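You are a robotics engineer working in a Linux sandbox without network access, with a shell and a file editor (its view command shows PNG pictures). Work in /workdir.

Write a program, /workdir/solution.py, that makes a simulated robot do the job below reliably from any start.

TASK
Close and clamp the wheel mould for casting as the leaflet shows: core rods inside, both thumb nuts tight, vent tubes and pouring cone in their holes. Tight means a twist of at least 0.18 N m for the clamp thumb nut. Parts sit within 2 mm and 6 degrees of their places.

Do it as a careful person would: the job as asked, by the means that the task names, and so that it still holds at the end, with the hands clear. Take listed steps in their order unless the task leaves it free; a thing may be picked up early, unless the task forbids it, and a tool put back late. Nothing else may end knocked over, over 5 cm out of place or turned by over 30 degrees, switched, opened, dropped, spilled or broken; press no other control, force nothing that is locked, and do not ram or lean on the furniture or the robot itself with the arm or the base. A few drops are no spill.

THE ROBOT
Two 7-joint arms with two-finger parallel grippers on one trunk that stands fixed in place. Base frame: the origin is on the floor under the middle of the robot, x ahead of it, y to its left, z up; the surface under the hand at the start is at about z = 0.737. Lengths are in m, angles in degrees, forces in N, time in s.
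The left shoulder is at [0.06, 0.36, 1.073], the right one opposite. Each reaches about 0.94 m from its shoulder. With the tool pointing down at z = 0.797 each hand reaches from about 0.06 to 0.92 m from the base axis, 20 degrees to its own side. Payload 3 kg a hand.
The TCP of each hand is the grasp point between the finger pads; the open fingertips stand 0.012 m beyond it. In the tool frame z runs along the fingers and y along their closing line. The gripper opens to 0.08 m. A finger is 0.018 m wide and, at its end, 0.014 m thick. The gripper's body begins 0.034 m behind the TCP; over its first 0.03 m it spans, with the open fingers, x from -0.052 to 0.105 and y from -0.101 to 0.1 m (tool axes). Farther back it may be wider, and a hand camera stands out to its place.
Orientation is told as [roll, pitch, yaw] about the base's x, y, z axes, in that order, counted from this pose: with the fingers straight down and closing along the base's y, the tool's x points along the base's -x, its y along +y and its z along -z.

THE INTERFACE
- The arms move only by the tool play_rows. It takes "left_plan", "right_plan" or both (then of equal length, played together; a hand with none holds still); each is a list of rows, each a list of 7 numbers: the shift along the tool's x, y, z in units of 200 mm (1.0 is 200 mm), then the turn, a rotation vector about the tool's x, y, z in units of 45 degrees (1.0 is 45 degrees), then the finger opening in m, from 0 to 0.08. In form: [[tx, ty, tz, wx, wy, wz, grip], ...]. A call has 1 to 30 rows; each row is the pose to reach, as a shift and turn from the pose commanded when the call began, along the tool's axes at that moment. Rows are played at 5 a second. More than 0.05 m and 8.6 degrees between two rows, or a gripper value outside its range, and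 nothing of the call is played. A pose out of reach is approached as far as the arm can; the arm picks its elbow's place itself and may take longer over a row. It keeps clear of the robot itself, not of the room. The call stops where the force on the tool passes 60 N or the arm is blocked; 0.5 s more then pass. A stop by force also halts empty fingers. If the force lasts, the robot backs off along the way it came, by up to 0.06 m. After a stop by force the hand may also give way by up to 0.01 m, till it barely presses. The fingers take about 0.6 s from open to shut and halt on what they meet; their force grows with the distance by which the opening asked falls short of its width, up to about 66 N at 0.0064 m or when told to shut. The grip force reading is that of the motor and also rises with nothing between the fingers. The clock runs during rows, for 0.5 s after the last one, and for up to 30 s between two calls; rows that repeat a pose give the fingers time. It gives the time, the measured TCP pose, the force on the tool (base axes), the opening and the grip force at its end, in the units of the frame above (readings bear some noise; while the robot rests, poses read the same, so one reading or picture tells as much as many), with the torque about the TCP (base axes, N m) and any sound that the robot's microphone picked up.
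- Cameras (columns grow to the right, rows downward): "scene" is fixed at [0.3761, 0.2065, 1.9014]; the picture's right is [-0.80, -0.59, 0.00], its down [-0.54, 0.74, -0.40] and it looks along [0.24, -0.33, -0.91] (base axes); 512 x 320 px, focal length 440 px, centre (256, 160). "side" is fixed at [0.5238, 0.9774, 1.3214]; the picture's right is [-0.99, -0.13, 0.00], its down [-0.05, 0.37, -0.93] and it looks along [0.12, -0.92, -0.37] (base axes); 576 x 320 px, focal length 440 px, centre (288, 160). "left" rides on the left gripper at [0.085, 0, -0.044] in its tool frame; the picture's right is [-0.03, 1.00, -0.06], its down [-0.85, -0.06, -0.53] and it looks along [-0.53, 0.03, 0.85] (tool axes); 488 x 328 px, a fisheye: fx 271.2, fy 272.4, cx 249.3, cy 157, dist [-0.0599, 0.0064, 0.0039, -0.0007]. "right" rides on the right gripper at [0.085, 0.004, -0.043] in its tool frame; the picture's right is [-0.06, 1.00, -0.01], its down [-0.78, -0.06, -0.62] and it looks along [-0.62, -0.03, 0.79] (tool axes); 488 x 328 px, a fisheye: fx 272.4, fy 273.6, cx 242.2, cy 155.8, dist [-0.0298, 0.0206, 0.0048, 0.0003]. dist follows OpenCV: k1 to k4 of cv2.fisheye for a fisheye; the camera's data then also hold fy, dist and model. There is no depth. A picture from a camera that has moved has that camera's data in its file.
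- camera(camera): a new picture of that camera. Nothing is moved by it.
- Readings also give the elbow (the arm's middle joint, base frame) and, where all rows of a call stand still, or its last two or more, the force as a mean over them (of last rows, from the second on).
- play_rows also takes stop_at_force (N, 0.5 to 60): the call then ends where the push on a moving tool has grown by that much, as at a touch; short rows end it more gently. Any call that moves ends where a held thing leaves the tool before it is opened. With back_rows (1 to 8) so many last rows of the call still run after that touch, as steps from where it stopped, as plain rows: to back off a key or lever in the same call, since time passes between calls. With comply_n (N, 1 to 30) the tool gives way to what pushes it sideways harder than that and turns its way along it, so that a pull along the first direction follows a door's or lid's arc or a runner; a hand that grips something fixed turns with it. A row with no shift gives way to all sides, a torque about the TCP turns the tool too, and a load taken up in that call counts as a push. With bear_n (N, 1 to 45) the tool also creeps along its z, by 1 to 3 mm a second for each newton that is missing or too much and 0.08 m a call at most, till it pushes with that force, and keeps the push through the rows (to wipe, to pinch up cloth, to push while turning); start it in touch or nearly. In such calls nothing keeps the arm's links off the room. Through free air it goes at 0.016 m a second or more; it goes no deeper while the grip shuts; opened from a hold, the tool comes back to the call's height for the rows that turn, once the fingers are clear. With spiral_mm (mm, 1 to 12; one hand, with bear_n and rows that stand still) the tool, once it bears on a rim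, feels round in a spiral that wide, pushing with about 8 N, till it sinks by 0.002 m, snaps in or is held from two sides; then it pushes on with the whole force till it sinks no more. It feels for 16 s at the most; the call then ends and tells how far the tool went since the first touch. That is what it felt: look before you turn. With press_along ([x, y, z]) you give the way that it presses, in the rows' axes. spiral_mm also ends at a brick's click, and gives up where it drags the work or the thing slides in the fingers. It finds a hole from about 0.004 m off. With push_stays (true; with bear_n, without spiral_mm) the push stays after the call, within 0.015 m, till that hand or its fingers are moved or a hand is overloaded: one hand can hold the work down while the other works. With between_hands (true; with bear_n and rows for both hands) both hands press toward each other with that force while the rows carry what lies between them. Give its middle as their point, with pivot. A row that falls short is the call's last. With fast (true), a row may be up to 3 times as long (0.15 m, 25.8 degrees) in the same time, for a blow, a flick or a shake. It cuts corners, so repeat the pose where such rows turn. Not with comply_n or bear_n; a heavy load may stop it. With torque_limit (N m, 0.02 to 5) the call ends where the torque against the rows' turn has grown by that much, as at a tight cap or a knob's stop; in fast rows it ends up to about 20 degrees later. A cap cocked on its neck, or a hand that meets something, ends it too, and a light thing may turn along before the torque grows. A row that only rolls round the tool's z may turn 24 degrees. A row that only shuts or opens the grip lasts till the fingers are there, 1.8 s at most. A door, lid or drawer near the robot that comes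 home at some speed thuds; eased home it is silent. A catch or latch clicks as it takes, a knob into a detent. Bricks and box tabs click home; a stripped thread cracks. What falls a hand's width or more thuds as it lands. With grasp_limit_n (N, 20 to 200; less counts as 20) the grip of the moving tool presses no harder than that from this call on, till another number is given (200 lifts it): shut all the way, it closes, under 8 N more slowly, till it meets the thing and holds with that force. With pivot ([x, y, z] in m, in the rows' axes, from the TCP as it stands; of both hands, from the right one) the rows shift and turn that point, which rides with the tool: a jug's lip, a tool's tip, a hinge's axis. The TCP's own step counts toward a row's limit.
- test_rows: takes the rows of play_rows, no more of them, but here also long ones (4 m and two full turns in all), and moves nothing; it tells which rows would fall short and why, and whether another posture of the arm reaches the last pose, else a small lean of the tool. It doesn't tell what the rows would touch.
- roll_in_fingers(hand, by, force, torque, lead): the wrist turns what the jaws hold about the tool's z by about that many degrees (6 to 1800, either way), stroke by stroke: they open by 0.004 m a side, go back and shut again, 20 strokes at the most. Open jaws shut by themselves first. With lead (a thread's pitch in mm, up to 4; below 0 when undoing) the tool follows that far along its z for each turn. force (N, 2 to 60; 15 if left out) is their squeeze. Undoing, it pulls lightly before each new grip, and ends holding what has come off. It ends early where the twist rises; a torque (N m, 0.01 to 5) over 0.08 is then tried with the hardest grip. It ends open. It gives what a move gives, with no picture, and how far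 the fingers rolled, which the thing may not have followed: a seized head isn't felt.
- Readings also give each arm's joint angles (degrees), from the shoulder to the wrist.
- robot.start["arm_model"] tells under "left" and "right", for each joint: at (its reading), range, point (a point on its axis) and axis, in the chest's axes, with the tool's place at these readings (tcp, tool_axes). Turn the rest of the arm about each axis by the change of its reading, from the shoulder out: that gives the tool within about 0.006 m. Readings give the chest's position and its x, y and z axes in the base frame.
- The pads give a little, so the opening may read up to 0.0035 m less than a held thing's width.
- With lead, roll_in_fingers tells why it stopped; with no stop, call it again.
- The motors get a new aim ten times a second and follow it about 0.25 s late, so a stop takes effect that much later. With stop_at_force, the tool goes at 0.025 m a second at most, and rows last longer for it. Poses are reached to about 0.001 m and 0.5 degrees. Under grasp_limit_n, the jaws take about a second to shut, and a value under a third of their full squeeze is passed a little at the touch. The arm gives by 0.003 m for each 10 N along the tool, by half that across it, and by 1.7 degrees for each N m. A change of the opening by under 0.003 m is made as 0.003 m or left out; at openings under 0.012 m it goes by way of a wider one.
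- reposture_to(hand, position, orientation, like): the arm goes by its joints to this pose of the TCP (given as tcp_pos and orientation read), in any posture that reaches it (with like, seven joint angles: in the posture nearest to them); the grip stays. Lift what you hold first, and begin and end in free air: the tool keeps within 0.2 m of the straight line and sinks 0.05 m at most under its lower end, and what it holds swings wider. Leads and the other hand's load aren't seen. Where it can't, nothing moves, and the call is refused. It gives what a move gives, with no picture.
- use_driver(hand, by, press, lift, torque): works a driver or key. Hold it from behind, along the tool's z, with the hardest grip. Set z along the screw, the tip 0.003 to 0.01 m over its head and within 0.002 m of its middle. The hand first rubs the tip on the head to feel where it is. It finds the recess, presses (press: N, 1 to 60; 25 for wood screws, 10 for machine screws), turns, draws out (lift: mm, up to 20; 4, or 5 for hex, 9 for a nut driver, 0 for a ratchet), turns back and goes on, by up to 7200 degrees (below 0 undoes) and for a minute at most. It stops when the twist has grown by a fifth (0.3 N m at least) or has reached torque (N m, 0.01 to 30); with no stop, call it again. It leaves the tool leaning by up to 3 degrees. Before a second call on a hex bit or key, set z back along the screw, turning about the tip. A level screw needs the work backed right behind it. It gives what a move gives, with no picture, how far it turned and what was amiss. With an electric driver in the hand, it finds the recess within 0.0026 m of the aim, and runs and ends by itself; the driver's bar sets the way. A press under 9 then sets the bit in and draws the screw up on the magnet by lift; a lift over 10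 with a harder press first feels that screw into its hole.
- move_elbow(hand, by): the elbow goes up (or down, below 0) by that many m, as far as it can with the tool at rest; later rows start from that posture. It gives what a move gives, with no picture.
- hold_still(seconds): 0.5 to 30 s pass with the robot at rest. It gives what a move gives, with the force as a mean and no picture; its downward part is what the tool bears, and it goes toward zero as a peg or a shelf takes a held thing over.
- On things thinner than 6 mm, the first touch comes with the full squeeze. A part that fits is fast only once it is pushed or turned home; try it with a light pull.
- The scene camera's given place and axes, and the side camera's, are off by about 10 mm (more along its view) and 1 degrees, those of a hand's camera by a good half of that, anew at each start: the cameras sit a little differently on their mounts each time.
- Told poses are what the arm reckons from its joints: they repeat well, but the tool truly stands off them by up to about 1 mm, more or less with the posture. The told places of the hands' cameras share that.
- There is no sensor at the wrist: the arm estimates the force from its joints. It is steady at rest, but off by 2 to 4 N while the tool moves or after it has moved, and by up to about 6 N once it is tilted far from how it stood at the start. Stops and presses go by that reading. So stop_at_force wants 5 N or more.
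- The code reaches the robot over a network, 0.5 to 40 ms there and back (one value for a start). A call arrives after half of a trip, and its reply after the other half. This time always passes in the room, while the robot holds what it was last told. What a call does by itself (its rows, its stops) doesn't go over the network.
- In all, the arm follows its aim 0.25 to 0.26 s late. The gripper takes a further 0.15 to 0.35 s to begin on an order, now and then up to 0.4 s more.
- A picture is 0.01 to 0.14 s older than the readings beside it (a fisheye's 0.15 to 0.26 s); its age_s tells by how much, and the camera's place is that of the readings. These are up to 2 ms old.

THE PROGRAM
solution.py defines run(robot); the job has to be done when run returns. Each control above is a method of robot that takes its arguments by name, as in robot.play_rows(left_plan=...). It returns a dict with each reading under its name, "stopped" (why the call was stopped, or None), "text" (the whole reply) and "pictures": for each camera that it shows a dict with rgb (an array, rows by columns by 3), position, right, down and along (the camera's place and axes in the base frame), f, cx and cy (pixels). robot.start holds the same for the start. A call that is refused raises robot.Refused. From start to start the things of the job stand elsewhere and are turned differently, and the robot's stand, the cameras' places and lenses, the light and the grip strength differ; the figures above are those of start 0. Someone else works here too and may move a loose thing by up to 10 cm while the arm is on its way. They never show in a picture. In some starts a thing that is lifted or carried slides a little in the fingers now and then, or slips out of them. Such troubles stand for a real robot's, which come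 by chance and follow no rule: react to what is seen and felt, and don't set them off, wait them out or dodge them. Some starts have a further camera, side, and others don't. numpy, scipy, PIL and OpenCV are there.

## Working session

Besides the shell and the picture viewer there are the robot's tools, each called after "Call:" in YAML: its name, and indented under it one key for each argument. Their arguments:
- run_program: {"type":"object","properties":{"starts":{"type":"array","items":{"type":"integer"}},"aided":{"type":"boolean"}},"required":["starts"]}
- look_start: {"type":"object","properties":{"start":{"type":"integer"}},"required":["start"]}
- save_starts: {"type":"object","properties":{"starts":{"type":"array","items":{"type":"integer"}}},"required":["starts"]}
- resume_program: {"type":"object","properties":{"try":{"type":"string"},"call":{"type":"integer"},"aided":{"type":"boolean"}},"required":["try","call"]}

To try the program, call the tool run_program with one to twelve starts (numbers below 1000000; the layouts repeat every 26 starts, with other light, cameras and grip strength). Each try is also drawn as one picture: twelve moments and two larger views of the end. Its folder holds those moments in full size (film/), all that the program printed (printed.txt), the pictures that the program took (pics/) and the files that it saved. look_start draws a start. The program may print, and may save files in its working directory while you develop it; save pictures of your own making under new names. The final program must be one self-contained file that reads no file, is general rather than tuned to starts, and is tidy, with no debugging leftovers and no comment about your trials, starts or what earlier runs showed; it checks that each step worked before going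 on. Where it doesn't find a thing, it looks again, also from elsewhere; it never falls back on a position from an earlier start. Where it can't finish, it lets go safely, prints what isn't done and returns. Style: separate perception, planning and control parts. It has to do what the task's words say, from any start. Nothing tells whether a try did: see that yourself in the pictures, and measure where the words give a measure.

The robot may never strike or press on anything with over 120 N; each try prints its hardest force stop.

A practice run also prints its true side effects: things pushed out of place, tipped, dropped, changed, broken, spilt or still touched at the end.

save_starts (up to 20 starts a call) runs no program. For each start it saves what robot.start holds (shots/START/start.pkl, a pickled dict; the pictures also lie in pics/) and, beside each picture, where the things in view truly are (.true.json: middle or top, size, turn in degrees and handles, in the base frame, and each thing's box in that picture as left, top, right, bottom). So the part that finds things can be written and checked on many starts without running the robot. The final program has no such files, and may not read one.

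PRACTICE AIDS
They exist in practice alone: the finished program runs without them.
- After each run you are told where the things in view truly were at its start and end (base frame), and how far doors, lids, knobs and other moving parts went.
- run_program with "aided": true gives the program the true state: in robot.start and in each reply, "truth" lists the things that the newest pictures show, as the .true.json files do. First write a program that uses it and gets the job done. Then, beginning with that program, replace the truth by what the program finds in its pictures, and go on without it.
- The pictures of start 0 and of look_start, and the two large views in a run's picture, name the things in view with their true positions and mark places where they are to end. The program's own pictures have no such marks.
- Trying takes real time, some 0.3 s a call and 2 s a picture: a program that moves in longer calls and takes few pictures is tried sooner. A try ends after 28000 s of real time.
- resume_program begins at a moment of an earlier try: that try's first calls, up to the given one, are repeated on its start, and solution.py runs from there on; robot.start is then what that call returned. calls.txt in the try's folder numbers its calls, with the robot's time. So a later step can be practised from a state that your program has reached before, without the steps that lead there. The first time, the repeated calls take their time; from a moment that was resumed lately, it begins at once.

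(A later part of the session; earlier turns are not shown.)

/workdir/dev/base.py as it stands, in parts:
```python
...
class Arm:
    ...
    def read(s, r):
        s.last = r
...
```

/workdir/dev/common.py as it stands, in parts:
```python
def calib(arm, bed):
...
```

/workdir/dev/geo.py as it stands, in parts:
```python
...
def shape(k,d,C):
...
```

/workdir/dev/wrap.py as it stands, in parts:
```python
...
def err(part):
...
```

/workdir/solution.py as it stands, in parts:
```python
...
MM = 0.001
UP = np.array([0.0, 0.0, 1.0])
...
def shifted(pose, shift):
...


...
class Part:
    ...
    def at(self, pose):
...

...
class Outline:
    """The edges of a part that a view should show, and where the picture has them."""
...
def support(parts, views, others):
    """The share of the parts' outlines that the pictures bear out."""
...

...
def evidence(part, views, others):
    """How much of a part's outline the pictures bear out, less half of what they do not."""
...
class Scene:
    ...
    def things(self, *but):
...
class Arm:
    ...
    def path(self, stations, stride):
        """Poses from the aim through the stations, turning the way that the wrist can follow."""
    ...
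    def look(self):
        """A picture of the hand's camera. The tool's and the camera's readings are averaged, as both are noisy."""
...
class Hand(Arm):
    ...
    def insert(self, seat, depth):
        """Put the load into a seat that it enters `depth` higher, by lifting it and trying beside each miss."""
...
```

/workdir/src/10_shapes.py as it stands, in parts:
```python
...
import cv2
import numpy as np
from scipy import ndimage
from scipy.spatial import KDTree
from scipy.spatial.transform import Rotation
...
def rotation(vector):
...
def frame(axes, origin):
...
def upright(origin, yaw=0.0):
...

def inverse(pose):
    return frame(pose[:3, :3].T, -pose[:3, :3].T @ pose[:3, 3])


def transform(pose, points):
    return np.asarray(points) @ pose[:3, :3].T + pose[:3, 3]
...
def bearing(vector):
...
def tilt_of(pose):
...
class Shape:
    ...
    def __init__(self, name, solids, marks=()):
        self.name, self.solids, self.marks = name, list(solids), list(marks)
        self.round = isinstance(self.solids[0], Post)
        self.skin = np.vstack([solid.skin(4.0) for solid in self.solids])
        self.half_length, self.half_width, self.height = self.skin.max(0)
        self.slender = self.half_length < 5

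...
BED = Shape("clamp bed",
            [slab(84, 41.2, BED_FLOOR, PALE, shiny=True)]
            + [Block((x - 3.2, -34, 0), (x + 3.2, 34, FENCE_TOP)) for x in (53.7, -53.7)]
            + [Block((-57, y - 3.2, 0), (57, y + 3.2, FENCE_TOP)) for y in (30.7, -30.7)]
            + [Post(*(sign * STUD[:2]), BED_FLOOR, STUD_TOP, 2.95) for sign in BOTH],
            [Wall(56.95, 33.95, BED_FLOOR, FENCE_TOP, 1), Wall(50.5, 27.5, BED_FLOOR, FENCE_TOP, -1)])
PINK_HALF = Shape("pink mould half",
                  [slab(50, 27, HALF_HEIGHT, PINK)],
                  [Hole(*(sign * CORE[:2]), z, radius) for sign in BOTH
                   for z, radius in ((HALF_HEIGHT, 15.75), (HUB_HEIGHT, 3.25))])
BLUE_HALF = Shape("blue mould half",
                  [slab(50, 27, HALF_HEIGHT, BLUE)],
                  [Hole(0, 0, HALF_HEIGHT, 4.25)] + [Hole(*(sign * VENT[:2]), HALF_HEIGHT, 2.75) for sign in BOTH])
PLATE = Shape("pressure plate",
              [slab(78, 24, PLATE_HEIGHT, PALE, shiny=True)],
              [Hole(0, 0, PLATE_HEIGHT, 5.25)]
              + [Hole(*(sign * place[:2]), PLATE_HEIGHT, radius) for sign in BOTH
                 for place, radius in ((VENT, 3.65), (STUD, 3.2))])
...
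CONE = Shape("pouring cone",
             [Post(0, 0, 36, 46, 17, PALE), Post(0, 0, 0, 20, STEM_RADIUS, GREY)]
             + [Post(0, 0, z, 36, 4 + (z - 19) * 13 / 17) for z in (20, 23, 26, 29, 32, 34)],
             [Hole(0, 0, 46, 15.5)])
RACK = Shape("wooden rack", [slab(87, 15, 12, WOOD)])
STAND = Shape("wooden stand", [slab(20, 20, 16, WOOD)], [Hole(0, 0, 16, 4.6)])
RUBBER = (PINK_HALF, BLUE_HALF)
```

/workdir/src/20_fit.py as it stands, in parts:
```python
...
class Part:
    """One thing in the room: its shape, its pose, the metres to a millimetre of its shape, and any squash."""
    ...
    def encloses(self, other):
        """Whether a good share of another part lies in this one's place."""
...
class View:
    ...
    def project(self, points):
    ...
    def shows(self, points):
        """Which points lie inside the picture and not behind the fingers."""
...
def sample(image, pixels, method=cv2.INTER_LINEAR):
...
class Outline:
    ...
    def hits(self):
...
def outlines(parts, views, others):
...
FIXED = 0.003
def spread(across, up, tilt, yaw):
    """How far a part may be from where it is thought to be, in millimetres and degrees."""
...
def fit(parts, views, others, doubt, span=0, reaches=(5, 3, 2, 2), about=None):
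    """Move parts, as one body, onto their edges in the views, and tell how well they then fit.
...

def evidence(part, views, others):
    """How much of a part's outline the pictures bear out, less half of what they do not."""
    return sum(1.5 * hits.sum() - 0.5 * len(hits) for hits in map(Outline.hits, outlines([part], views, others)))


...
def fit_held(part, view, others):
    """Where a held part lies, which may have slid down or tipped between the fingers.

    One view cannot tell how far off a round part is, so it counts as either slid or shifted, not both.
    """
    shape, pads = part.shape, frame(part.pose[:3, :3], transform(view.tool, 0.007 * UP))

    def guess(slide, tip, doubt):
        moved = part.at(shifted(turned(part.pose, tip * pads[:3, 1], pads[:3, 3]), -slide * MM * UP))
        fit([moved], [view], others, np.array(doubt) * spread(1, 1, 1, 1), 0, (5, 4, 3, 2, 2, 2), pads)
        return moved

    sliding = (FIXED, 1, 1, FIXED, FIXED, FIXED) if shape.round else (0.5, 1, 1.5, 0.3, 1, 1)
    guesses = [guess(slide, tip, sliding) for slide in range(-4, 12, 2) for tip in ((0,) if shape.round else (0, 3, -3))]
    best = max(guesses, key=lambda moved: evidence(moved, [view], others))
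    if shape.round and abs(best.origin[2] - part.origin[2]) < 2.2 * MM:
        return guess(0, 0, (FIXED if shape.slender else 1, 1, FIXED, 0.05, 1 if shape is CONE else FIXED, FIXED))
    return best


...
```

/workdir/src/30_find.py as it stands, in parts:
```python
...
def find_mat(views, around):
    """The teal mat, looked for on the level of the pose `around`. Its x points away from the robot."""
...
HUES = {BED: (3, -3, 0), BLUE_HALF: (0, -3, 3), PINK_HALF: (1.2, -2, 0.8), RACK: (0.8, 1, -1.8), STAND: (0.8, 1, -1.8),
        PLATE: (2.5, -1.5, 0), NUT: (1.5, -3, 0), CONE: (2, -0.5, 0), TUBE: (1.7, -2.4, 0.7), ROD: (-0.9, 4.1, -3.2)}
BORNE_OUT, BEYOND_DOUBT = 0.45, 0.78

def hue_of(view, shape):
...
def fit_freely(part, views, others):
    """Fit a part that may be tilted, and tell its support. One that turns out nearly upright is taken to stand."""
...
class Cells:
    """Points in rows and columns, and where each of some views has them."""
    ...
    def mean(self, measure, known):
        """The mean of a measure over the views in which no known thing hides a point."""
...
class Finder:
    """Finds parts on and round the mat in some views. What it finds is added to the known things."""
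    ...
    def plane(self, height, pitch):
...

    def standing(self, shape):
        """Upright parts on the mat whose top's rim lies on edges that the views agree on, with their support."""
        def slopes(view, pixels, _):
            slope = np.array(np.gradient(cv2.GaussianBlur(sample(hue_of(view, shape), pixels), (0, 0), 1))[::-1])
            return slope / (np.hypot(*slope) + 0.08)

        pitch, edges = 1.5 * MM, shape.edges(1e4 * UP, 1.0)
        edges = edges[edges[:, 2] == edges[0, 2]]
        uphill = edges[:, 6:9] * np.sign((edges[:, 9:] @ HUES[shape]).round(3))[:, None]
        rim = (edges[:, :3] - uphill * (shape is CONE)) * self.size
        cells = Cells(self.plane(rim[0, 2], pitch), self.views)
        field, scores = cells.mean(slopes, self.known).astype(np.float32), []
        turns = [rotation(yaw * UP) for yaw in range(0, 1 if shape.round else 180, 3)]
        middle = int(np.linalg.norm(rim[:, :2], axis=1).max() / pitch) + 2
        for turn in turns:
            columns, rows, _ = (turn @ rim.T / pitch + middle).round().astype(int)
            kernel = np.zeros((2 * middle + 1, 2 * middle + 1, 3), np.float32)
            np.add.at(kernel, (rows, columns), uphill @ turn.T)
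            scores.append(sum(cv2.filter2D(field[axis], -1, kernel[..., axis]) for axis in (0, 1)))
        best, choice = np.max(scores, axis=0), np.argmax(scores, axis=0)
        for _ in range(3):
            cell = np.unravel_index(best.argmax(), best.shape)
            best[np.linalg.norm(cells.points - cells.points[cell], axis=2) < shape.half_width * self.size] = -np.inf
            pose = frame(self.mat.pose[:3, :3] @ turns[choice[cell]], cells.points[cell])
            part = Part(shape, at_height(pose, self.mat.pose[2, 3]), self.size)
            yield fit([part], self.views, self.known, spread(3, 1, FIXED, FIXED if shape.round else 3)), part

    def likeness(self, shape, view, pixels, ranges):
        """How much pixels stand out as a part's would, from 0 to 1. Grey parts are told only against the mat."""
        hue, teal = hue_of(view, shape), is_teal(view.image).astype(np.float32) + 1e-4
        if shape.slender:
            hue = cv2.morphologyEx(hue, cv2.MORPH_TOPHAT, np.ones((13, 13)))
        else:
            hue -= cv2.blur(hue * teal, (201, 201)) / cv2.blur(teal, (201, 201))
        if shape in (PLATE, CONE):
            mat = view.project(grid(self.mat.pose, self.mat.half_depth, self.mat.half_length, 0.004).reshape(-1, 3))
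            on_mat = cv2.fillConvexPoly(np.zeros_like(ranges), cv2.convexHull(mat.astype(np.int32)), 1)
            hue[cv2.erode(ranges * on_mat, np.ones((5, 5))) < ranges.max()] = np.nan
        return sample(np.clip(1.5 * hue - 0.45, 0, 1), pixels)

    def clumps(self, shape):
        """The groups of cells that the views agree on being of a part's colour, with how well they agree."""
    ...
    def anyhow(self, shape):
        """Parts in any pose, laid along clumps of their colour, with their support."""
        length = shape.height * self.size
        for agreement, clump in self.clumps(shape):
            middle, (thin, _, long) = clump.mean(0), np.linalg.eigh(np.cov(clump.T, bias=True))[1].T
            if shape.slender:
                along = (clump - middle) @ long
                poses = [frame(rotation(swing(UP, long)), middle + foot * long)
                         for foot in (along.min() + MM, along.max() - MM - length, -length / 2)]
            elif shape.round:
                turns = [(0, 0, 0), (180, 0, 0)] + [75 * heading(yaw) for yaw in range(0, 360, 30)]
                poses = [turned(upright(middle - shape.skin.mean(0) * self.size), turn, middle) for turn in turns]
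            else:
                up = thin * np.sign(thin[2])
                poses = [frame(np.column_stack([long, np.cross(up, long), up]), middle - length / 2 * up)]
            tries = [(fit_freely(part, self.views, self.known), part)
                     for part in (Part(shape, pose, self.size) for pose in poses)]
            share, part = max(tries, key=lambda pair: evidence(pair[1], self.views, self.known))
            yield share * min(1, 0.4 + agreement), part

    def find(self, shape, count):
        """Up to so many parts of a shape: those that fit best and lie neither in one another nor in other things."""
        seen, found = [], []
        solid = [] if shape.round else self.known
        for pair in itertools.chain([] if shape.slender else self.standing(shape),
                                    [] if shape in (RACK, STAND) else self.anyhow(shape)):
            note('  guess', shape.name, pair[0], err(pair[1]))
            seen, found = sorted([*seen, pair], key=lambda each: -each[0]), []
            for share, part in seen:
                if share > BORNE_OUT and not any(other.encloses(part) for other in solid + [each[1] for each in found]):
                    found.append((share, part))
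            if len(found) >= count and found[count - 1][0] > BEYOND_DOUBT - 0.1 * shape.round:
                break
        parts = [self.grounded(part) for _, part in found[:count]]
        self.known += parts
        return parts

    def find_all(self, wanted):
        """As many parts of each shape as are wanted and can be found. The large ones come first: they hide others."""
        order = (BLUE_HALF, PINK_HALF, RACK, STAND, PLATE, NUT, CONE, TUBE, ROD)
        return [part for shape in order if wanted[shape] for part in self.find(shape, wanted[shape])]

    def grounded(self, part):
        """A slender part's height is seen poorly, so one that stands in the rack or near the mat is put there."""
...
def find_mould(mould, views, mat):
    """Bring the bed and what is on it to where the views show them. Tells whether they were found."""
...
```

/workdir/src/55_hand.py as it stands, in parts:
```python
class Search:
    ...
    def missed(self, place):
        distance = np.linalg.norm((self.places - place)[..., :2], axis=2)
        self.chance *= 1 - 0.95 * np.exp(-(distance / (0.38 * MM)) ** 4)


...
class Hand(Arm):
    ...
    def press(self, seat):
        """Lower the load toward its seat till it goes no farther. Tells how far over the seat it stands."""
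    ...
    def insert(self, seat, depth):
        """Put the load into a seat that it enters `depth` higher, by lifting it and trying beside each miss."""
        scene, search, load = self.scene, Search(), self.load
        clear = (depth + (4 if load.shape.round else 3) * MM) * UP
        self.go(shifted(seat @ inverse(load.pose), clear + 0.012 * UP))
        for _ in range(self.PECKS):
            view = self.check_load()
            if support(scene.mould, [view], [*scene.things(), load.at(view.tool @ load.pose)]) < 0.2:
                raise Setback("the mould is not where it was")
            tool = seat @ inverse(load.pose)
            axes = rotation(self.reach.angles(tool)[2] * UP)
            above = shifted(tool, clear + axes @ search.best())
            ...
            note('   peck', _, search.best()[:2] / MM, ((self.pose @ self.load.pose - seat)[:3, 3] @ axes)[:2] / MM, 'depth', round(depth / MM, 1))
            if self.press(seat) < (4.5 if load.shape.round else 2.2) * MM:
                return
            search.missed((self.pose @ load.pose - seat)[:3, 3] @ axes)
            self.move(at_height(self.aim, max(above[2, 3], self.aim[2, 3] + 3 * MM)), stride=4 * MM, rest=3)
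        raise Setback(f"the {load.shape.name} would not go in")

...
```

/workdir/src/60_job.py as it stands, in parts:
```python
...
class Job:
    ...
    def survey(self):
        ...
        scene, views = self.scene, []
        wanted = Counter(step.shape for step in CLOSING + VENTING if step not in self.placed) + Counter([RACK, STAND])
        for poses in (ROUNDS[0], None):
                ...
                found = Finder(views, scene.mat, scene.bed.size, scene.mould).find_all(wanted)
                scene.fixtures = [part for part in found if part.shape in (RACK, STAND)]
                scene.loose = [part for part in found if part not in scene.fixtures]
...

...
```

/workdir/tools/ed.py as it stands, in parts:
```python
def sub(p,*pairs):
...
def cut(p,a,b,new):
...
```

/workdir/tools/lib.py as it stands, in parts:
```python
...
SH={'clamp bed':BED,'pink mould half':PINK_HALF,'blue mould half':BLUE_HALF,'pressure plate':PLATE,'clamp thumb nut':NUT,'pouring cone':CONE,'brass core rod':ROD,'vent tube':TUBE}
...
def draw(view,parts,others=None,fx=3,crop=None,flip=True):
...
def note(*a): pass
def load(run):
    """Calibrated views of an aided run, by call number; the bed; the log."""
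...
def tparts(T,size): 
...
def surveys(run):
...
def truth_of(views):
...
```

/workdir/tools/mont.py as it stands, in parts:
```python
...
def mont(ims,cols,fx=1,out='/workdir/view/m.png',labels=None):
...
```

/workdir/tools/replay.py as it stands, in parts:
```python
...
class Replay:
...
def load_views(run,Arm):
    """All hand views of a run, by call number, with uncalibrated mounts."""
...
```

View /workdir/view/m.png

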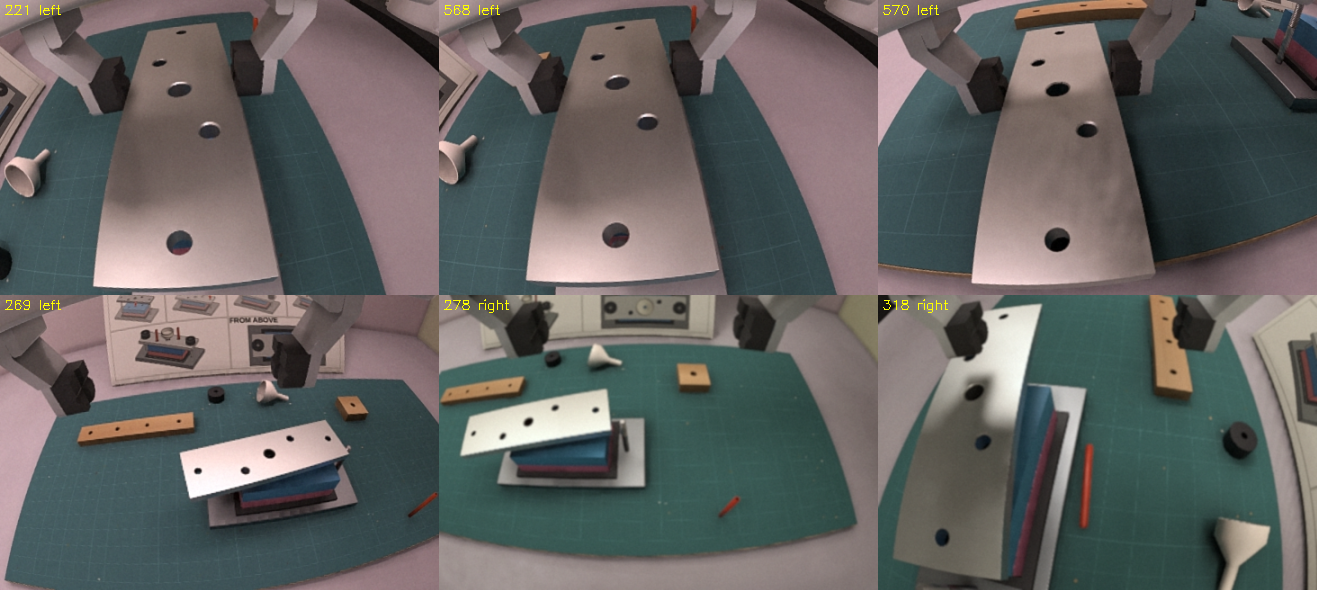

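```bash
cd /workdir && cp solution.py cache/sol27.py && cat > tools/rerun.py <<'EOF'
"""rerun(RUN, upto, file): replays a program on a log and returns its globals and the frames at that call"""
import os; os.environ.setdefault('OPENBLAS_NUM_THREADS','1')
import sys,glob; sys.path.insert(0,'/workdir/tools')
from replay import Replay,Done
from mont import mont
def rerun(run,upto,file=None):
    a,_,b=str(run).partition('_'); d=glob.glob(f'/workdir/runs/{int(a):03d}_start{b or "*"}')[0]
    file=file or d+'/solution.py'; G={'__name__':'sol'}; os.chdir('/tmp')
    exec(compile(open(file).read(),file,'exec'),G); fr={}
    def stop(*a,**k): pass
    G['Job'].withdraw=stop
    try: G['run'](Replay(run,upto))
    except Done as e:
        tb=e.__traceback__
        while tb: fr[tb.tb_frame.f_code.co_name]=dict(tb.tb_frame.f_locals); tb=tb.tb_next
        print('stopped at',e,list(fr))
    os.chdir('/workdir'); return G,fr
EOF
ls runs/027*/; cat > /tmp/a.py <<'EOF'
import sys; sys.path.insert(0,'tools')
from rerun import *
G,fr=rerun(27,569,'/workdir/cache/sol27.py'); globals().update({k:v for k,v in G.items() if k!='__name__'})
h=fr['check_load']['self']; h.robot.r.i=569; h.robot.r.upto=600; v=h.look(); p=h.load.at(v.tool@h.load.pose); th=h.scene.things()
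for s in range(-4,12,2):
    q=p.at(shifted(p.pose,-s*MM*UP)); print(s,len(Outline(q,v,th)),len(Outline(q,v,[])),evidence(q,[v],th),support([q],[v],th))
print([(t.shape.name,t.origin) for t in th], p.origin)
EOF
time python3 /tmp/a.py
```

```text
calls.txt
film
film.png
log.pkl
notes.txt
pics
printed.txt
solution.py
Setback: the mould is not where it was.
Setback: the mould is not where it was.
Setback: the pressure plate slipped out of the fingers.
Setback: the mould is not where it was.
Setback: the pressure plate slipped out of the fingers.
Setback: the mould is not where it was.
Setback: the mould is not where it was.
Setback: the mould is not where it was.
['free the hands', 'find the parts', 'fit the pressure plate', 'fit the thumb nut', 'run the thumb nut down', 'fit the thumb nut', 'run the thumb nut down', 'tighten both thumb nuts', 'fit the vent tube', 'fit the vent tube', 'fit the pouring cone', 'check the finished mould']
cpu 176Traceback (most recent call last):
  File "/tmp/a.py", line 4, in <module>
    h=fr['check_load']['self']; h.robot.r.i=569; h.robot.r.upto=600; v=h.look(); p=h.load.at(v.tool@h.load.pose); th=h.scene.things()
      ~~^^^^^^^^^^^^^^
KeyError: 'check_load'

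real	2m54.743s
user	2m49.898s
sys	0m7.567s
```

```bash
cd /workdir && cat >> tools/lib.py <<'EOF'
def views_of(run,calib=None):
    """Calibrated views by call number, from the run's calib.pkl or another run's."""
    R,arms,V=load_views(run,Arm); c=calib or run; a,_,b=str(c).partition('_'); d=glob.glob(f'/workdir/runs/{int(a):03d}_start{b or "*"}')[0]
    mounts,off,pose,size,second=pickle.load(open(d+'/calib.pkl' if os.path.exists(d+'/calib.pkl') else f'/workdir/cache/{c}.pkl','rb'))
    for s,a in arms.items(): a.mount.pose=mounts[s]
    for v in V.values():
        if v.side==second: v.tool=shifted(v.tool,off)
    return V,Part(BED,pose,size),R.L
EOF
cat > /tmp/a.py <<'EOF'
exec(open('tools/lib.py').read())
V,bed,L=views_of(27,'24_126')
for k in (568,570):
    v=V[k]; p=[p for p in tparts(v.truth,bed.size) if p.shape is PLATE][0]; print(k,p.t['tilt'],(inverse(v.tool)@p.pose)[:3,3]/MM, v.tool[:3,3], L[k-1][2]['left_tcp_pos'])
    for s in range(-6,8,2):
        q=p.at(shifted(p.pose,-s*MM*UP)); print(s,len(Outline(q,v,[])),evidence(q,[v],[]),support([q],[v],[]))
print([ (t['name'],t['centre']) for t in V[570].truth])
EOF
python3 /tmp/a.py; sed -n '/^\[568/,$p' runs/027*/notes.txt
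```

```text
568 1 [-0.02  0.04 13.63] [ 0.65 -0.08  0.81] [0.6452, -0.083, 0.8116]
-6 439 -180.5 0.05869074492099323
-4 433 -137.0 0.12128146453089245
-2 430 -77.0 0.2119815668202765
0 422 330.5 0.8474178403755869
2 419 -131.5 0.12293144208037825
4 416 -160.0 0.0761904761904762
6 412 -153.5 0.08413461538461539
570 1 [-0.26 -0.45 18.18] [0.65 0.13 0.77] [0.6459, 0.1298, 0.7672]
-6 428 -181.0 0.05092592592592592
-4 420 -175.5 0.054245283018867926
-2 414 60.0 0.4258373205741627
0 412 -32.0 0.27884615384615385
2 406 -71.0 0.2146341463414634
4 403 -137.0 0.10565110565110565
6 420 -103.5 0.16745283018867924
[('pink mould half', [0.646, -0.083, 0.759]), ('blue mould half', [0.645, -0.083, 0.774]), ('pressure plate', [0.646, 0.129, 0.754]), ('vent tube', [0.554, -0.218, 0.766]), ('brass core rod', [0.649, -0.061, 0.766]), ('vent tube', [0.696, -0.08, 0.742]), ('pouring cone', [0.775, -0.133, 0.751]), ('clamp thumb nut', [0.804, -0.055, 0.747]), ('clamp thumb nut', [0.648, -0.066, 0.789]), ('clamp bed', [0.646, -0.083, 0.768]), ('teal project board', [0.687, -0.09, 0.743]), ('mould leaflet', [0.958, -0.119, 0.864])]
[568 t=1582]   in hand 0.95 [-0.56 -0.05  0.4 ] [ 0.11 -0.02  0.03] e0.0,0.6,0.5,y0.2,t1/0 44.1 mould 0.0
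[568 t=1582] SETBACK the mould is not where it was
[570 t=1588]   in hand 0.0 [0.   0.01 4.  ] [ 0. -0. -0.] e-0.7,0.6,9.1,y-0.1,t1/0 44.1 mould 0.92
[572 t=1590]     down [ 1.38 -0.91  8.47] [-4.1 -0.9  0.4]
[573 t=1592]     down [ 1.51 -0.72  8.37] [-3.6 -0.7  0.9]
```

```bash
cd /workdir && sed -i "s/    G\['Job'\].withdraw=stop/    if not withdraw: G['Job'].withdraw=stop/; s/def rerun(run,upto,file=None)/def rerun(run,upto,file=None,withdraw=False)/" tools/rerun.py && cat > /tmp/a.py <<'EOF'
import sys; sys.path.insert(0,'tools')
from rerun import *
G,fr=rerun(27,569,withdraw=True); globals().update({k:v for k,v in G.items() if k!='__name__'})
h=fr['check_load']['self']; h.robot.r.i=569; h.robot.r.upto=600; v=h.look(); p=h.load.at(v.tool@h.load.pose); th=h.scene.things()
for s in range(-4,12,2):
    q=p.at(shifted(p.pose,-s*MM*UP)); print(s,len(Outline(q,v,th)),len(Outline(q,v,[])),evidence(q,[v],th),support([q],[v],th))
print([(t.shape.name,t.origin) for t in th], p.origin)
EOF
time python3 /tmp/a.py | tail -12 | cut -c1-900; grep -h -A1 " peck" runs/021*/printed.txt | grep -v '^--' | paste - - | sed 's/\[[0-9]* t=[0-9]*\]//g' | cut -c1-130 | head -70
```

```text
Setback: the mould is not where it was.
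cpu 176
stopped at 570 camera ['rerun', 'run', 'withdraw', '<genexpr>', 'attempt', 'free_hands', 'set_down', 'check_load', 'look', 'f']
-4 440 440 -172.0 0.07207207207207207
-2 434 434 -188.5 0.04337899543378995
0 429 429 -183.0 0.04849884526558892
2 425 425 -8.5 0.317016317016317
4 419 419 171.5 0.6004728132387707
6 415 415 -167.0 0.06443914081145585
8 410 410 -137.5 0.10869565217391304
10 408 408 -112.5 0.14805825242718446
[('clamp bed', array([ 0.65, -0.08,  0.74])), ('pink mould half', array([ 0.65, -0.08,  0.75])), ('core rod', array([ 0.64, -0.1 ,  0.75])), ('core rod', array([ 0.65, -0.06,  0.75])), ('blue mould half', array([ 0.65, -0.08,  0.77])), ('thumb nut', array([ 0.65, -0.07,  0.78])), ('thumb nut', array([ 0.8 , -0.06,  0.74])), ('pouring cone', array([ 0.77, -0.15,  0.74])), ('vent tube', array([ 0.55, -0.22,  0.74])), ('vent tube', array([ 0.69, -0.11,  0.74])), ('wooden rack', array([0.77, 0.07, 0.74])), ('wooden stand', array([ 0.72, -0.24,  0.74]))] [0.65 0.13 0.75]
    peck 0 [0. 0.] [ 0.14 -0.04] depth 4.5	     down [ 0.34 -0.04  2.98] [ 1.7  1.4 -0.4]
    peck 0 [0. 0.] [-0.01 -0.12] depth 9.0	     down [0.21 0.01 9.93] [ 0.8 -0.5  1.7]
    peck 1 [-0.3 -0.1] [-0.3  -0.19] depth 9.0	     down [0.14 0.05 9.73] [ 0.1 -0.8  1.1]
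    peck 0 [0. 0.] [-0.05  0.06] depth 9.0	     down [-0.44  0.51 -0.89] [-0.4 -1.4  3. ]
    peck 0 [0. 0.] [0.26 0.13] depth 13.9	     down [0.64 0.93 9.29] [0.  1.6 2.7]
    peck 1 [0. 0.] [ 0.07 -0.  ] depth 13.9	     down [0.  0.3 0.5] [0.3 1.6 1. ]
    peck 0 [0. 0.] [ 0.15 -0.35] depth 13.6	     down [ 0.48 -0.25 -0.41] [0.7 1.  1.3]
    peck 0 [0. 0.] [-0.05  0.02] depth 0.9	     down [ 0.35 -0.23 -0.9 ] [0.4 2.2 0.4]
    peck 0 [0. 0.] [0.13 0.09] depth 0.9	     down [-0.3  -0.04 -0.28] [0.8 1.7 3.3]
    peck 0 [0. 0.] [ 0.06 -0.26] depth 17.3	     down [-0.11  0.14  9.95] [ 1.4 -1.3  2.5]
    peck 0 [0. 0.] [0.02 0.17] depth 17.3	     down [0.37 0.04 9.59] [-1.9  0.9  3.5]
    peck 0 [0. 0.] [-0.1   0.16] depth 17.3	     down [-0.18  0.19  9.24] [-0.7 -0.9  2.4]
    peck 0 [0. 0.] [ 0.1 -0.2] depth 4.7	     down [-0.09 -0.32 -0.06] [ 1.5  0.6 -0.1]
    peck 0 [0. 0.] [-0.1   0.06] depth 9.4	     down [0.13 0.05 7.83] [ 1.9 -1.3 -0.5]
    peck 0 [0. 0.] [0.1  0.18] depth 9.4	     down [ 0.4  -0.23 -0.4 ] [2.7 0.7 0.3]
    peck 0 [0. 0.] [-0.28 -0.02] depth 14.5	     down [0.26 0.12 0.35] [ 0.6  0.3 -1. ]
    peck 0 [0. 0.] [-0.06 -0.2 ] depth 14.2	     down [ 0.6   0.27 -0.7 ] [0.2 0.4 0.3]
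    peck 0 [0. 0.] [0.12 0.01] depth 1.0	     down [-0.1   0.07 -1.2 ] [-0.3  1.9 -0.7]
    peck 0 [0. 0.] [-0.05  0.09] depth 1.0	     down [-0.22  0.03 -0.27] [-0.7  2.3 -0.1]
    peck 0 [0. 0.] [ 0.04 -0.02] depth 18.1	     down [ 0.    0.26 10.05] [1.6 0.1 0. ]
    peck 0 [0. 0.] [0.04 0.12] depth 18.1	     down [-0.18  0.12 10.74] [ 1.2  0.8 -0.5]
    peck 1 [0.3 0. ] [ 0.45 -0.23] depth 18.1	     down [ 0.08 -0.2  10.74] [ 0.7 -0.4  0. ]
    peck 2 [0.4 0.1] [0.48 0.11] depth 18.1	     down [ 0.8  -0.59 10.74] [ 1.2  0.4 -0.2]
    peck 3 [ 0.4 -0.1] [ 0.4  -0.07] depth 18.1	     down [ 0.4  -0.59 10.74] [ 0.4  0.7 -0.4]
    peck 4 [-0.5  0.2] [-0.55  0.25] depth 18.1	     down [-0.3   0.2   1.45] [0.6 0.3 0.3]
    peck 0 [0. 0.] [0.14 0.  ] depth 18.1	     down [-0.28  0.14  1.13] [-1.3  0.  -1.7]
    peck 0 [0. 0.] [ 0.04 -0.27] depth 4.8	     down [-0.23 -0.05  0.28] [-0.4 -2.3  2.9]
    peck 0 [0. 0.] [0.26 0.11] depth 9.5	     down [ 0.36  0.19 -0.87] [ 0.  -3.2  1.9]
    peck 0 [0. 0.] [0.03 0.13] depth 9.5	     down [ 0.92 -0.23 -0.35] [-0.4 -1.2  2.3]
    peck 0 [0. 0.] [-0.17  0.05] depth 14.7	     down [ 0.34 -0.23  0.15] [-2.4 -3.6  2. ]
    peck 0 [0. 0.] [-0.2   0.06] depth 4.7	     down [-0.1  -0.03  0.01] [ 0.6  0.2 -0.9]
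    peck 0 [0. 0.] [ 0.21 -0.15] depth 9.3	     down [-0.64 -0.06 -0.8 ] [-0.3  1.3  0. ]
    peck 0 [0. 0.] [-0.18 -0.29] depth 9.3	     down [-0.11 -0.24  0.81] [ 2.6  0.5 -0.2]
    peck 0 [0. 0.] [-0.05 -0.23] depth 14.4	     down [ 0.13 -0.06  0.06] [1.2 1.1 0.2]
    peck 0 [0. 0.] [ 0.15 -0.21] depth 14.1	     down [ 0.19  0.59 -0.11] [-0.2  0.2  0.6]
    peck 0 [0. 0.] [0.05 0.06] depth 1.0	     down [ 0.29  0.28 -0.  ] [ 0.1 -0.5  0.6]
    peck 0 [0. 0.] [-0.    0.08] depth 1.0	     down [-0.16  0.47  0.52] [0.7 0.2 0.5]
    peck 0 [0. 0.] [-0.11 -0.03] depth 17.9	     down [0.63 0.09 1.66] [ 0.5 -0.8  2.1]
    peck 0 [0. 0.] [-0.15  0.1 ] depth 17.9	     down [0.18 0.28 0.95] [ 0.   0.4 -0.1]
    peck 0 [0. 0.] [0.08 0.04] depth 17.9	     down [0.4  0.   9.13] [ 0.7  1.6 -0.1]
real	2m54.096s
user	2m49.510s
sys	0m7.477s
```

```bash
cd /workdir && cat > /tmp/a.py <<'EOF'
exec(open('tools/lib.py').read())
V,bed,L=views_of(27,'24_126')
v=V[568]; p=[p for p in tparts(v.truth,bed.size) if p.shape is PLATE][0]
p=fit_held(p,v,[]); print(support([p],[v],[])); load=inverse(v.tool)@p.pose
v=V[570]; p=p.at(v.tool@load); q=fit_held(p,v,[]); print(support([q],[v],[]),(inverse(p.pose)@q.pose)[:3,3]/MM)
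for i in range(566,572): print(i,L[i][0],L[i][2].get('left_finger_gap'),L[i][2]['text'][-200:].replace('\n','|'))
EOF
python3 /tmp/a.py; ls runs/027*/pics | tail -5; tail -5 /tmp/notes.txt
```

```text
0.9508196721311475
0.9572446555819477 [ 0.01  0.05 -3.33]
566 play_rows 0.0441 0.0], [0.0, 1.0, 0.0], [0.0, 0.0, 1.0]]|stopped in row 7 (left hand): the force on the tool changed by as much as was asked; the commanded pose now lies on the row's line, as far along as the tool got
567 play_rows 0.0441 right_elbow: [0.169, -0.1557, 1.3029]|left joints allow a turn about the tool's z of: [130.0, -210.0]|chest position: [0.0, 0.0, 1.0729]|chest axes: [[1.0, 0.0, 0.0], [0.0, 1.0, 0.0], [0.0, 0.0, 1.0]]
568 camera None taken
569 play_rows 0.0441 right_elbow: [0.1691, -0.156, 1.3041]|left joints allow a turn about the tool's z of: [200.0, -140.0]|chest position: [0.0, 0.0, 1.0729]|chest axes: [[1.0, 0.0, 0.0], [0.0, 1.0, 0.0], [0.0, 0.0, 1.0]]
570 camera None taken
571 play_rows 0.0441 right_elbow: [0.1691, -0.156, 1.3041]|left joints allow a turn about the tool's z of: [200.0, -140.0]|chest position: [0.0, 0.0, 1.0729]|chest axes: [[1.0, 0.0, 0.0], [0.0, 1.0, 0.0], [0.0, 0.0, 1.0]]
834_left.png
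841_left.json
841_left.png
843_left.json
843_left.png
[564 t=1577]    peck 7 [-0.1 -0.1] [-0.19 -0.1 ] depth 13.5
[565 t=1579]     down [ 0.56 -0.8  13.  ] [-3.1 -2.1  1.1]
[566 t=1581]     down [ 0.31 -0.68 12.9 ] [-3.4 -1.7 -0.1]
[568 t=1582]   in hand 0.95 [-0.56 -0.05  0.4 ] [ 0.11 -0.02  0.03] e0.0,0.6,0.5,y0.2,t1/0 44.1 mould 0.0
[568 t=1582] SETBACK the mould is not where it was
```

```bash
cd /workdir && cat > /tmp/b.py <<'EOF'
import sys; sys.path.insert(0,'tools')
from rerun import *
G,fr=rerun(27,569,withdraw=True); globals().update({k:v for k,v in G.items() if k!='__name__'})
h=fr['check_load']['self']; h.robot.r.i=569; h.robot.r.upto=600; v=h.look(); p=h.load.at(v.tool@h.load.pose); th=h.scene.things()
q=fit_held(p,v,th); print(support([q],[v],th),(inverse(p.pose)@q.pose)[:3,3]/MM)
np.set_printoptions(precision=6)
print(h.load.pose, np.linalg.det(h.load.pose), np.linalg.det(v.tool), np.linalg.det(q.pose))
EOF
python3 /tmp/b.py | tail -7
```

```text
cpu 175
stopped at 570 camera ['rerun', 'run', 'withdraw', '<genexpr>', 'attempt', 'free_hands', 'set_down', 'check_load', 'look', 'f']
0.0 [0.   0.01 4.  ]
[[-0.989333  0.000819  0.000195  0.000577]
 [-0.000099  0.989852 -0.01745  -0.000084]
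 [-0.000263 -0.01663  -0.988595  0.012932]
 [ 0.        0.        0.        1.      ]] 0.9684111763295675 0.9999991749549422 0.9081933213992711
```

```bash
cd /workdir && python3 - <<'EOF'
import sys; sys.path.insert(0,'/workdir/tools')
from ed import sub,cut
sub('src/10_shapes.py','''def inverse(pose):
    return frame(pose[:3, :3].T, -pose[:3, :3].T @ pose[:3, 3])


''','',"import numpy as np\n","import numpy as np\nfrom numpy.linalg import inv as inverse\n")
sub('src/20_fit.py','''def evidence(part, views, others):
    """How much of a part's outline the pictures bear out, less half of what they do not."""
    return sum(1.5 * hits.sum() - 0.5 * len(hits) for hits in map(Outline.hits, outlines([part], views, others)))''',
'''def evidence(parts, views, others):
    """How many samples of the parts' outlines the pictures bear out, less half of those that they do not."""
    return sum(1.5 * hits.sum() - 0.5 * len(hits) for hits in map(Outline.hits, outlines(parts, views, others)))''',
"evidence(moved, [view], others)","evidence([moved], [view], others)")
sub('src/30_find.py',"evidence(pair[1], self.views","evidence([pair[1]], self.views")
sub('src/55_hand.py',"if support(scene.mould, [view], [*scene.things(), load.at(view.tool @ load.pose)]) < 0.2:","if evidence(scene.mould, [view], [*scene.things(), load.at(view.tool @ load.pose)]) < -25:",
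'''            if self.press(seat) < (4.5 if load.shape.round else 2.2) * MM:
                return
            search.missed((self.pose @ load.pose - seat)[:3, 3] @ axes)
''','''            start = self.pose
            if self.press(seat) < (4.5 if load.shape.round else 2.2) * MM:
                return
            for pose in (start, self.pose):
                search.missed((pose @ load.pose - seat)[:3, 3] @ axes)
''',"self.chance *= 1 - 0.95 * np.exp","self.chance *= 1 - 0.75 * np.exp")
cut('src/30_find.py','    def standing(self','    def likeness','''    def level_guesses(self, shape, height):
        """Upright parts, so high over the mat, whose top's rim lies on edges that the views agree on."""
        def slopes(view, pixels, _):
            slope = np.array(np.gradient(cv2.GaussianBlur(sample(hue_of(view, shape), pixels), (0, 0), 1))[::-1])
            return slope / (np.hypot(*slope) + 0.08)

        pitch, edges = 1.5 * MM, shape.edges(1e4 * UP, 1.0)
        edges = edges[edges[:, 2] == edges[0, 2]]
        uphill = edges[:, 6:9] * np.sign((edges[:, 9:] @ HUES[shape]).round(3))[:, None]
        rim = (edges[:, :3] - uphill * (shape is CONE)) * self.size
        cells = Cells(self.plane(height + rim[0, 2], pitch), self.views)
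        field, scores = cells.mean(slopes, self.known).astype(np.float32), []
        turns = [rotation(yaw * UP) for yaw in range(0, 1 if shape.round else 180, 3)]
        middle = int(np.linalg.norm(rim[:, :2], axis=1).max() / pitch) + 2
        for turn in turns:
            columns, rows, _ = (turn @ rim.T / pitch + middle).round().astype(int)
            kernel = np.zeros((2 * middle + 1, 2 * middle + 1, 3), np.float32)
            np.add.at(kernel, (rows, columns), uphill @ turn.T)
            scores.append(sum(cv2.filter2D(field[axis], -1, kernel[..., axis]) for axis in (0, 1)))
        best, choice = np.max(scores, axis=0), np.argmax(scores, axis=0)
        for _ in range(3):
            cell = np.unravel_index(best.argmax(), best.shape)
            best[np.linalg.norm(cells.points - cells.points[cell], axis=2) < shape.half_width * self.size] = -np.inf
            pose = frame(self.mat.pose[:3, :3] @ turns[choice[cell]], cells.points[cell] - rim[0, 2] * UP)
            yield Part(shape, pose, self.size)

    def standing(self, shape):
        """Parts that stand on the mat, with their support."""
        for part in self.level_guesses(shape, 0.0):
            yield fit([part], self.views, self.known, spread(3, 1, FIXED, FIXED if shape.round else 3)), part

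    def raised(self, shape):
        """Parts that lie about level on something, or beside the mat, with their support."""
        for height in np.arange(-0.007, 0.066, 0.007):
            for part in self.level_guesses(shape, height):
                yield fit_freely(part, self.views, self.known), part

''')
EOF
cat > dev/t13.py <<'EOF'
exec(open('tools/lib.py').read())
cases=[]
V,bed,L=views_of(27,'24_126'); ks=[k for k in V if 266<=k<=284]
cases.append(('27',[V[k] for k in ks],bed,2))
for r in ('24_110','24_120','24_114'):
    S,b=surveys(r); cases.append((r,S[1],b,1))
for name,views,bed,n in cases:
    T=truth_of(views); t=[t for t in T if SH[t['name']] is PLATE][0]
    mat=find_mat(views,upright(bed.origin,bearing(bed.pose[:3,1]*np.sign(bed.pose[0,1]))))
    known=[bed]+[Part(s,bed.pose@upright(z*UP*bed.size),bed.size) for s,z in ((PINK_HALF,10.5),(BLUE_HALF,28.5))[:n]]
    print(name,len(views),t['tilt'],t['foot_top_z'],find_mould(known,views,mat))
    F=Finder(views,mat,bed.size,known); F.find_all(Counter([RACK,STAND]))
    for g in (F.standing,F.anyhow,F.raised):
        t0=time.time(); r=sorted(g(PLATE),key=lambda p:-p[0]); print('  ',g.__name__,round(time.time()-t0),[f"{s:.2f}/e{np.linalg.norm(p.middle-t['centre'])/MM:.0f}/t{tilt_of(p.pose):.0f}" for s,p in r[:9]])
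EOF
python3 dev/t13.py
```

```text
27 8 1 [0.795, 0.805] TrueTraceback (most recent call last):
  File "/workdir/dev/t13.py", line 12, in <module>
    F=Finder(views,mat,bed.size,known); F.find_all(Counter([RACK,STAND]))
                                        ~~~~~~~~~~^^^^^^^^^^^^^^^^^^^^^^^
  File "/workdir/src/30_find.py", line 206, in find_all
    return [part for shape in order if wanted[shape] for part in self.find(shape, wanted[shape])]
                                                                 ~~~~~~~~~^^^^^^^^^^^^^^^^^^^^^^
  File "/workdir/src/30_find.py", line 192, in find
    note('  guess', shape.name, pair[0], err(pair[1]))
                                         ^^^
NameError: name 'err' is not defined
```

```bash
cd /workdir && echo "def err(p): return p" >> tools/lib.py && python3 dev/t13.py
```

```text
27 8 1 [0.795, 0.805] True
   standing 1 ['0.42/e230/t0', '0.40/e252/t0', '0.40/e223/t0']
   anyhow 3 ['0.18/e152/t54', '0.16/e174/t9', '0.14/e11/t40', '0.10/e67/t63']
   raised 16 ['0.89/e1/t0', '0.89/e1/t0', '0.89/e1/t0', '0.51/e257/t2', '0.50/e20/t0', '0.50/e246/t0', '0.50/e254/t0', '0.48/e60/t7', '0.48/e237/t0']
24_110 8 49 [0.752, 0.793] True
   standing 1 ['0.76/e20/t0', '0.15/e207/t0', '0.14/e59/t0']
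   anyhow 4 ['0.67/e1/t48', '0.18/e139/t66', '0.17/e80/t52', '0.17/e110/t44']
   raised 17 ['0.75/e19/t4', '0.49/e203/t18', '0.45/e169/t17', '0.44/e199/t7', '0.44/e240/t3', '0.43/e214/t5', '0.42/e50/t0', '0.41/e266/t4', '0.36/e70/t0']
24_120 8 21 [0.74, 0.763] True
   standing 1 ['0.83/e65/t0', '0.51/e8/t0', '0.41/e162/t0']
   anyhow 3 ['0.52/e2/t34', '0.25/e75/t6', '0.18/e125/t58', '0.14/e65/t38']
   raised 16 ['0.97/e1/t20', '0.96/e0/t20', '0.96/e0/t20', '0.62/e66/t0', '0.49/e177/t3', '0.49/e165/t2', '0.46/e160/t2', '0.45/e241/t3', '0.44/e243/t2']
24_114 8 180 [0.751, 0.759] True
   standing 1 ['0.83/e0/t0', '0.54/e51/t0', '0.48/e22/t0']
   anyhow 3 ['0.41/e3/t14', '0.14/e113/t55', '0.12/e72/t35', '0.11/e80/t7']
   raised 16 ['0.83/e0/t0', '0.83/e0/t0', '0.83/e0/t0', '0.54/e51/t0', '0.53/e14/t0', '0.50/e16/t0', '0.50/e164/t0', '0.48/e195/t0', '0.40/e114/t8']
```

```bash
cd /workdir && python3 - <<'EOF'
import sys; sys.path.insert(0,'/workdir/tools')
from ed import sub,cut
cut('src/30_find.py','    def find(self, shape','    def find_all','''    def find(self, shape, count):
        """Up to so many parts of a shape: those that fit best and lie neither in one another nor in other things."""
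        if shape.round:
            ways, solid, least, sure = [self.standing, self.anyhow][shape.slender:], [], 0.45, 0.68
        else:
            ways, solid, least, sure = [self.standing, self.anyhow, self.raised], self.known, 0.55, 0.78
        seen, found = [], []
        for pair in (pair for way in ways[:1 if shape in FIXTURES else None] for pair in way(shape)):
            note('  guess', shape.name, pair[0], err(pair[1]))
            seen, found = sorted([*seen, pair], key=lambda each: -each[0]), []
            for share, part in seen:
                if share > least and not any(other.encloses(part) for other in solid + [each[1] for each in found]):
                    found.append((share, part))
            if len(found) >= count and found[count - 1][0] > sure:
                break
        parts = [self.grounded(part) for _, part in found[:count]]
        self.known += parts
        return parts

''')
sub('src/30_find.py',"BORNE_OUT, BEYOND_DOUBT = 0.45, 0.78","BORNE_OUT = 0.45")
sub('src/10_shapes.py',"RUBBER = (PINK_HALF, BLUE_HALF)","RUBBER, FIXTURES = (PINK_HALF, BLUE_HALF), (RACK, STAND)","self.slender = self.half_length < 5","self.slender = bool(self.half_length < 5)")
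sub('src/60_job.py',"Counter([RACK, STAND])","Counter(FIXTURES)","part.shape in (RACK, STAND)","part.shape in FIXTURES")
EOF
cat > dev/t14.py <<'EOF'
exec(open('tools/lib.py').read())
ims=[]
for r in eval(sys.argv[1]):
    S,bed=surveys(r); views=S[1]
    T=truth_of(views); t=[t for t in T if SH[t['name']] is CONE][0]
    mat=find_mat(views,upright(bed.origin,bearing(bed.pose[:3,1]*np.sign(bed.pose[0,1]))))
    known=[bed,Part(PINK_HALF,bed.pose@upright(10.5*UP*bed.size),bed.size)]; find_mould(known,views,mat)
    F=Finder(views,mat,bed.size,known); F.find_all(Counter([RACK,STAND,PLATE,BLUE_HALF]))
    print(r,t['tilt'],[(round(float(a),2),len(c),((c.mean(0)-t['centre'])/MM).round().tolist()) for a,c in F.clumps(CONE)])
    t0=time.time(); q=sorted(F.anyhow(CONE),key=lambda p:-p[0]); print('  ',round(time.time()-t0),[f"{s:.2f}/e{np.linalg.norm(p.middle-t['centre'])/MM:.0f}/t{tilt_of(p.pose):.0f}" for s,p in q[:9]])
    c=Part(CONE,upright(np.array(t['centre'])-.02*UP),bed.size)
    vs=sorted([v for v in views if v.shows(np.array([t['centre']]))[0]],key=lambda v:np.linalg.norm(v.eye-t['centre']))
    for v in (vs*6)[:6]:
        im=draw(v,[p for s,p in q[:1]],F.known,3,None,False); x,y=(v.project(np.array(t['centre']))*3).astype(int); im=np.pad(im,((100,100),(100,100),(0,0)))[y:y+200,x:x+200]; ims.append(im[::-1,::-1])
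mont(ims,6,1)
EOF
python3 dev/t14.py "['24_104','24_111','24_120','24_129']"
```

```text
24_104 82 [(0.92, 961, [10.0, -5.0, 9.0]), (0.53, 478, [-4.0, 12.0, 27.0]), (0.48, 207, [25.0, -23.0, -9.0]), (0.47, 206, [18.0, 11.0, -15.0])]
   8 ['0.42/e6/t78', '0.26/e18/t166', '0.24/e31/t81', '0.23/e29/t156']
24_111 85 [(0.65, 1429, [0.0, -8.0, 10.0]), (0.53, 591, [-7.0, 72.0, -12.0]), (0.46, 419, [10.0, 20.0, -15.0]), (0.37, 1813, [-0.0, 46.0, 52.0])]
   9 ['0.36/e6/t71', '0.23/e27/t73', '0.20/e78/t79', '0.15/e68/t73']
24_120 70 [(0.89, 909, [12.0, 3.0, 8.0]), (0.46, 134, [-12.0, -1.0, 21.0]), (0.44, 358, [45.0, 190.0, -7.0]), (0.43, 96, [5.0, -14.0, 28.0])]
   8 ['0.34/e6/t75', '0.19/e22/t76', '0.18/e195/t78', '0.12/e37/t175']
24_129 70 [(0.83, 1271, [-0.0, 12.0, 7.0]), (0.53, 266, [14.0, -4.0, -14.0]), (0.48, 339, [-74.0, 102.0, 1.0]), (0.47, 991, [-23.0, 13.0, 25.0])]
   8 ['0.61/e3/t72', '0.19/e42/t86', '0.19/e18/t82', '0.19/e133/t75']
```

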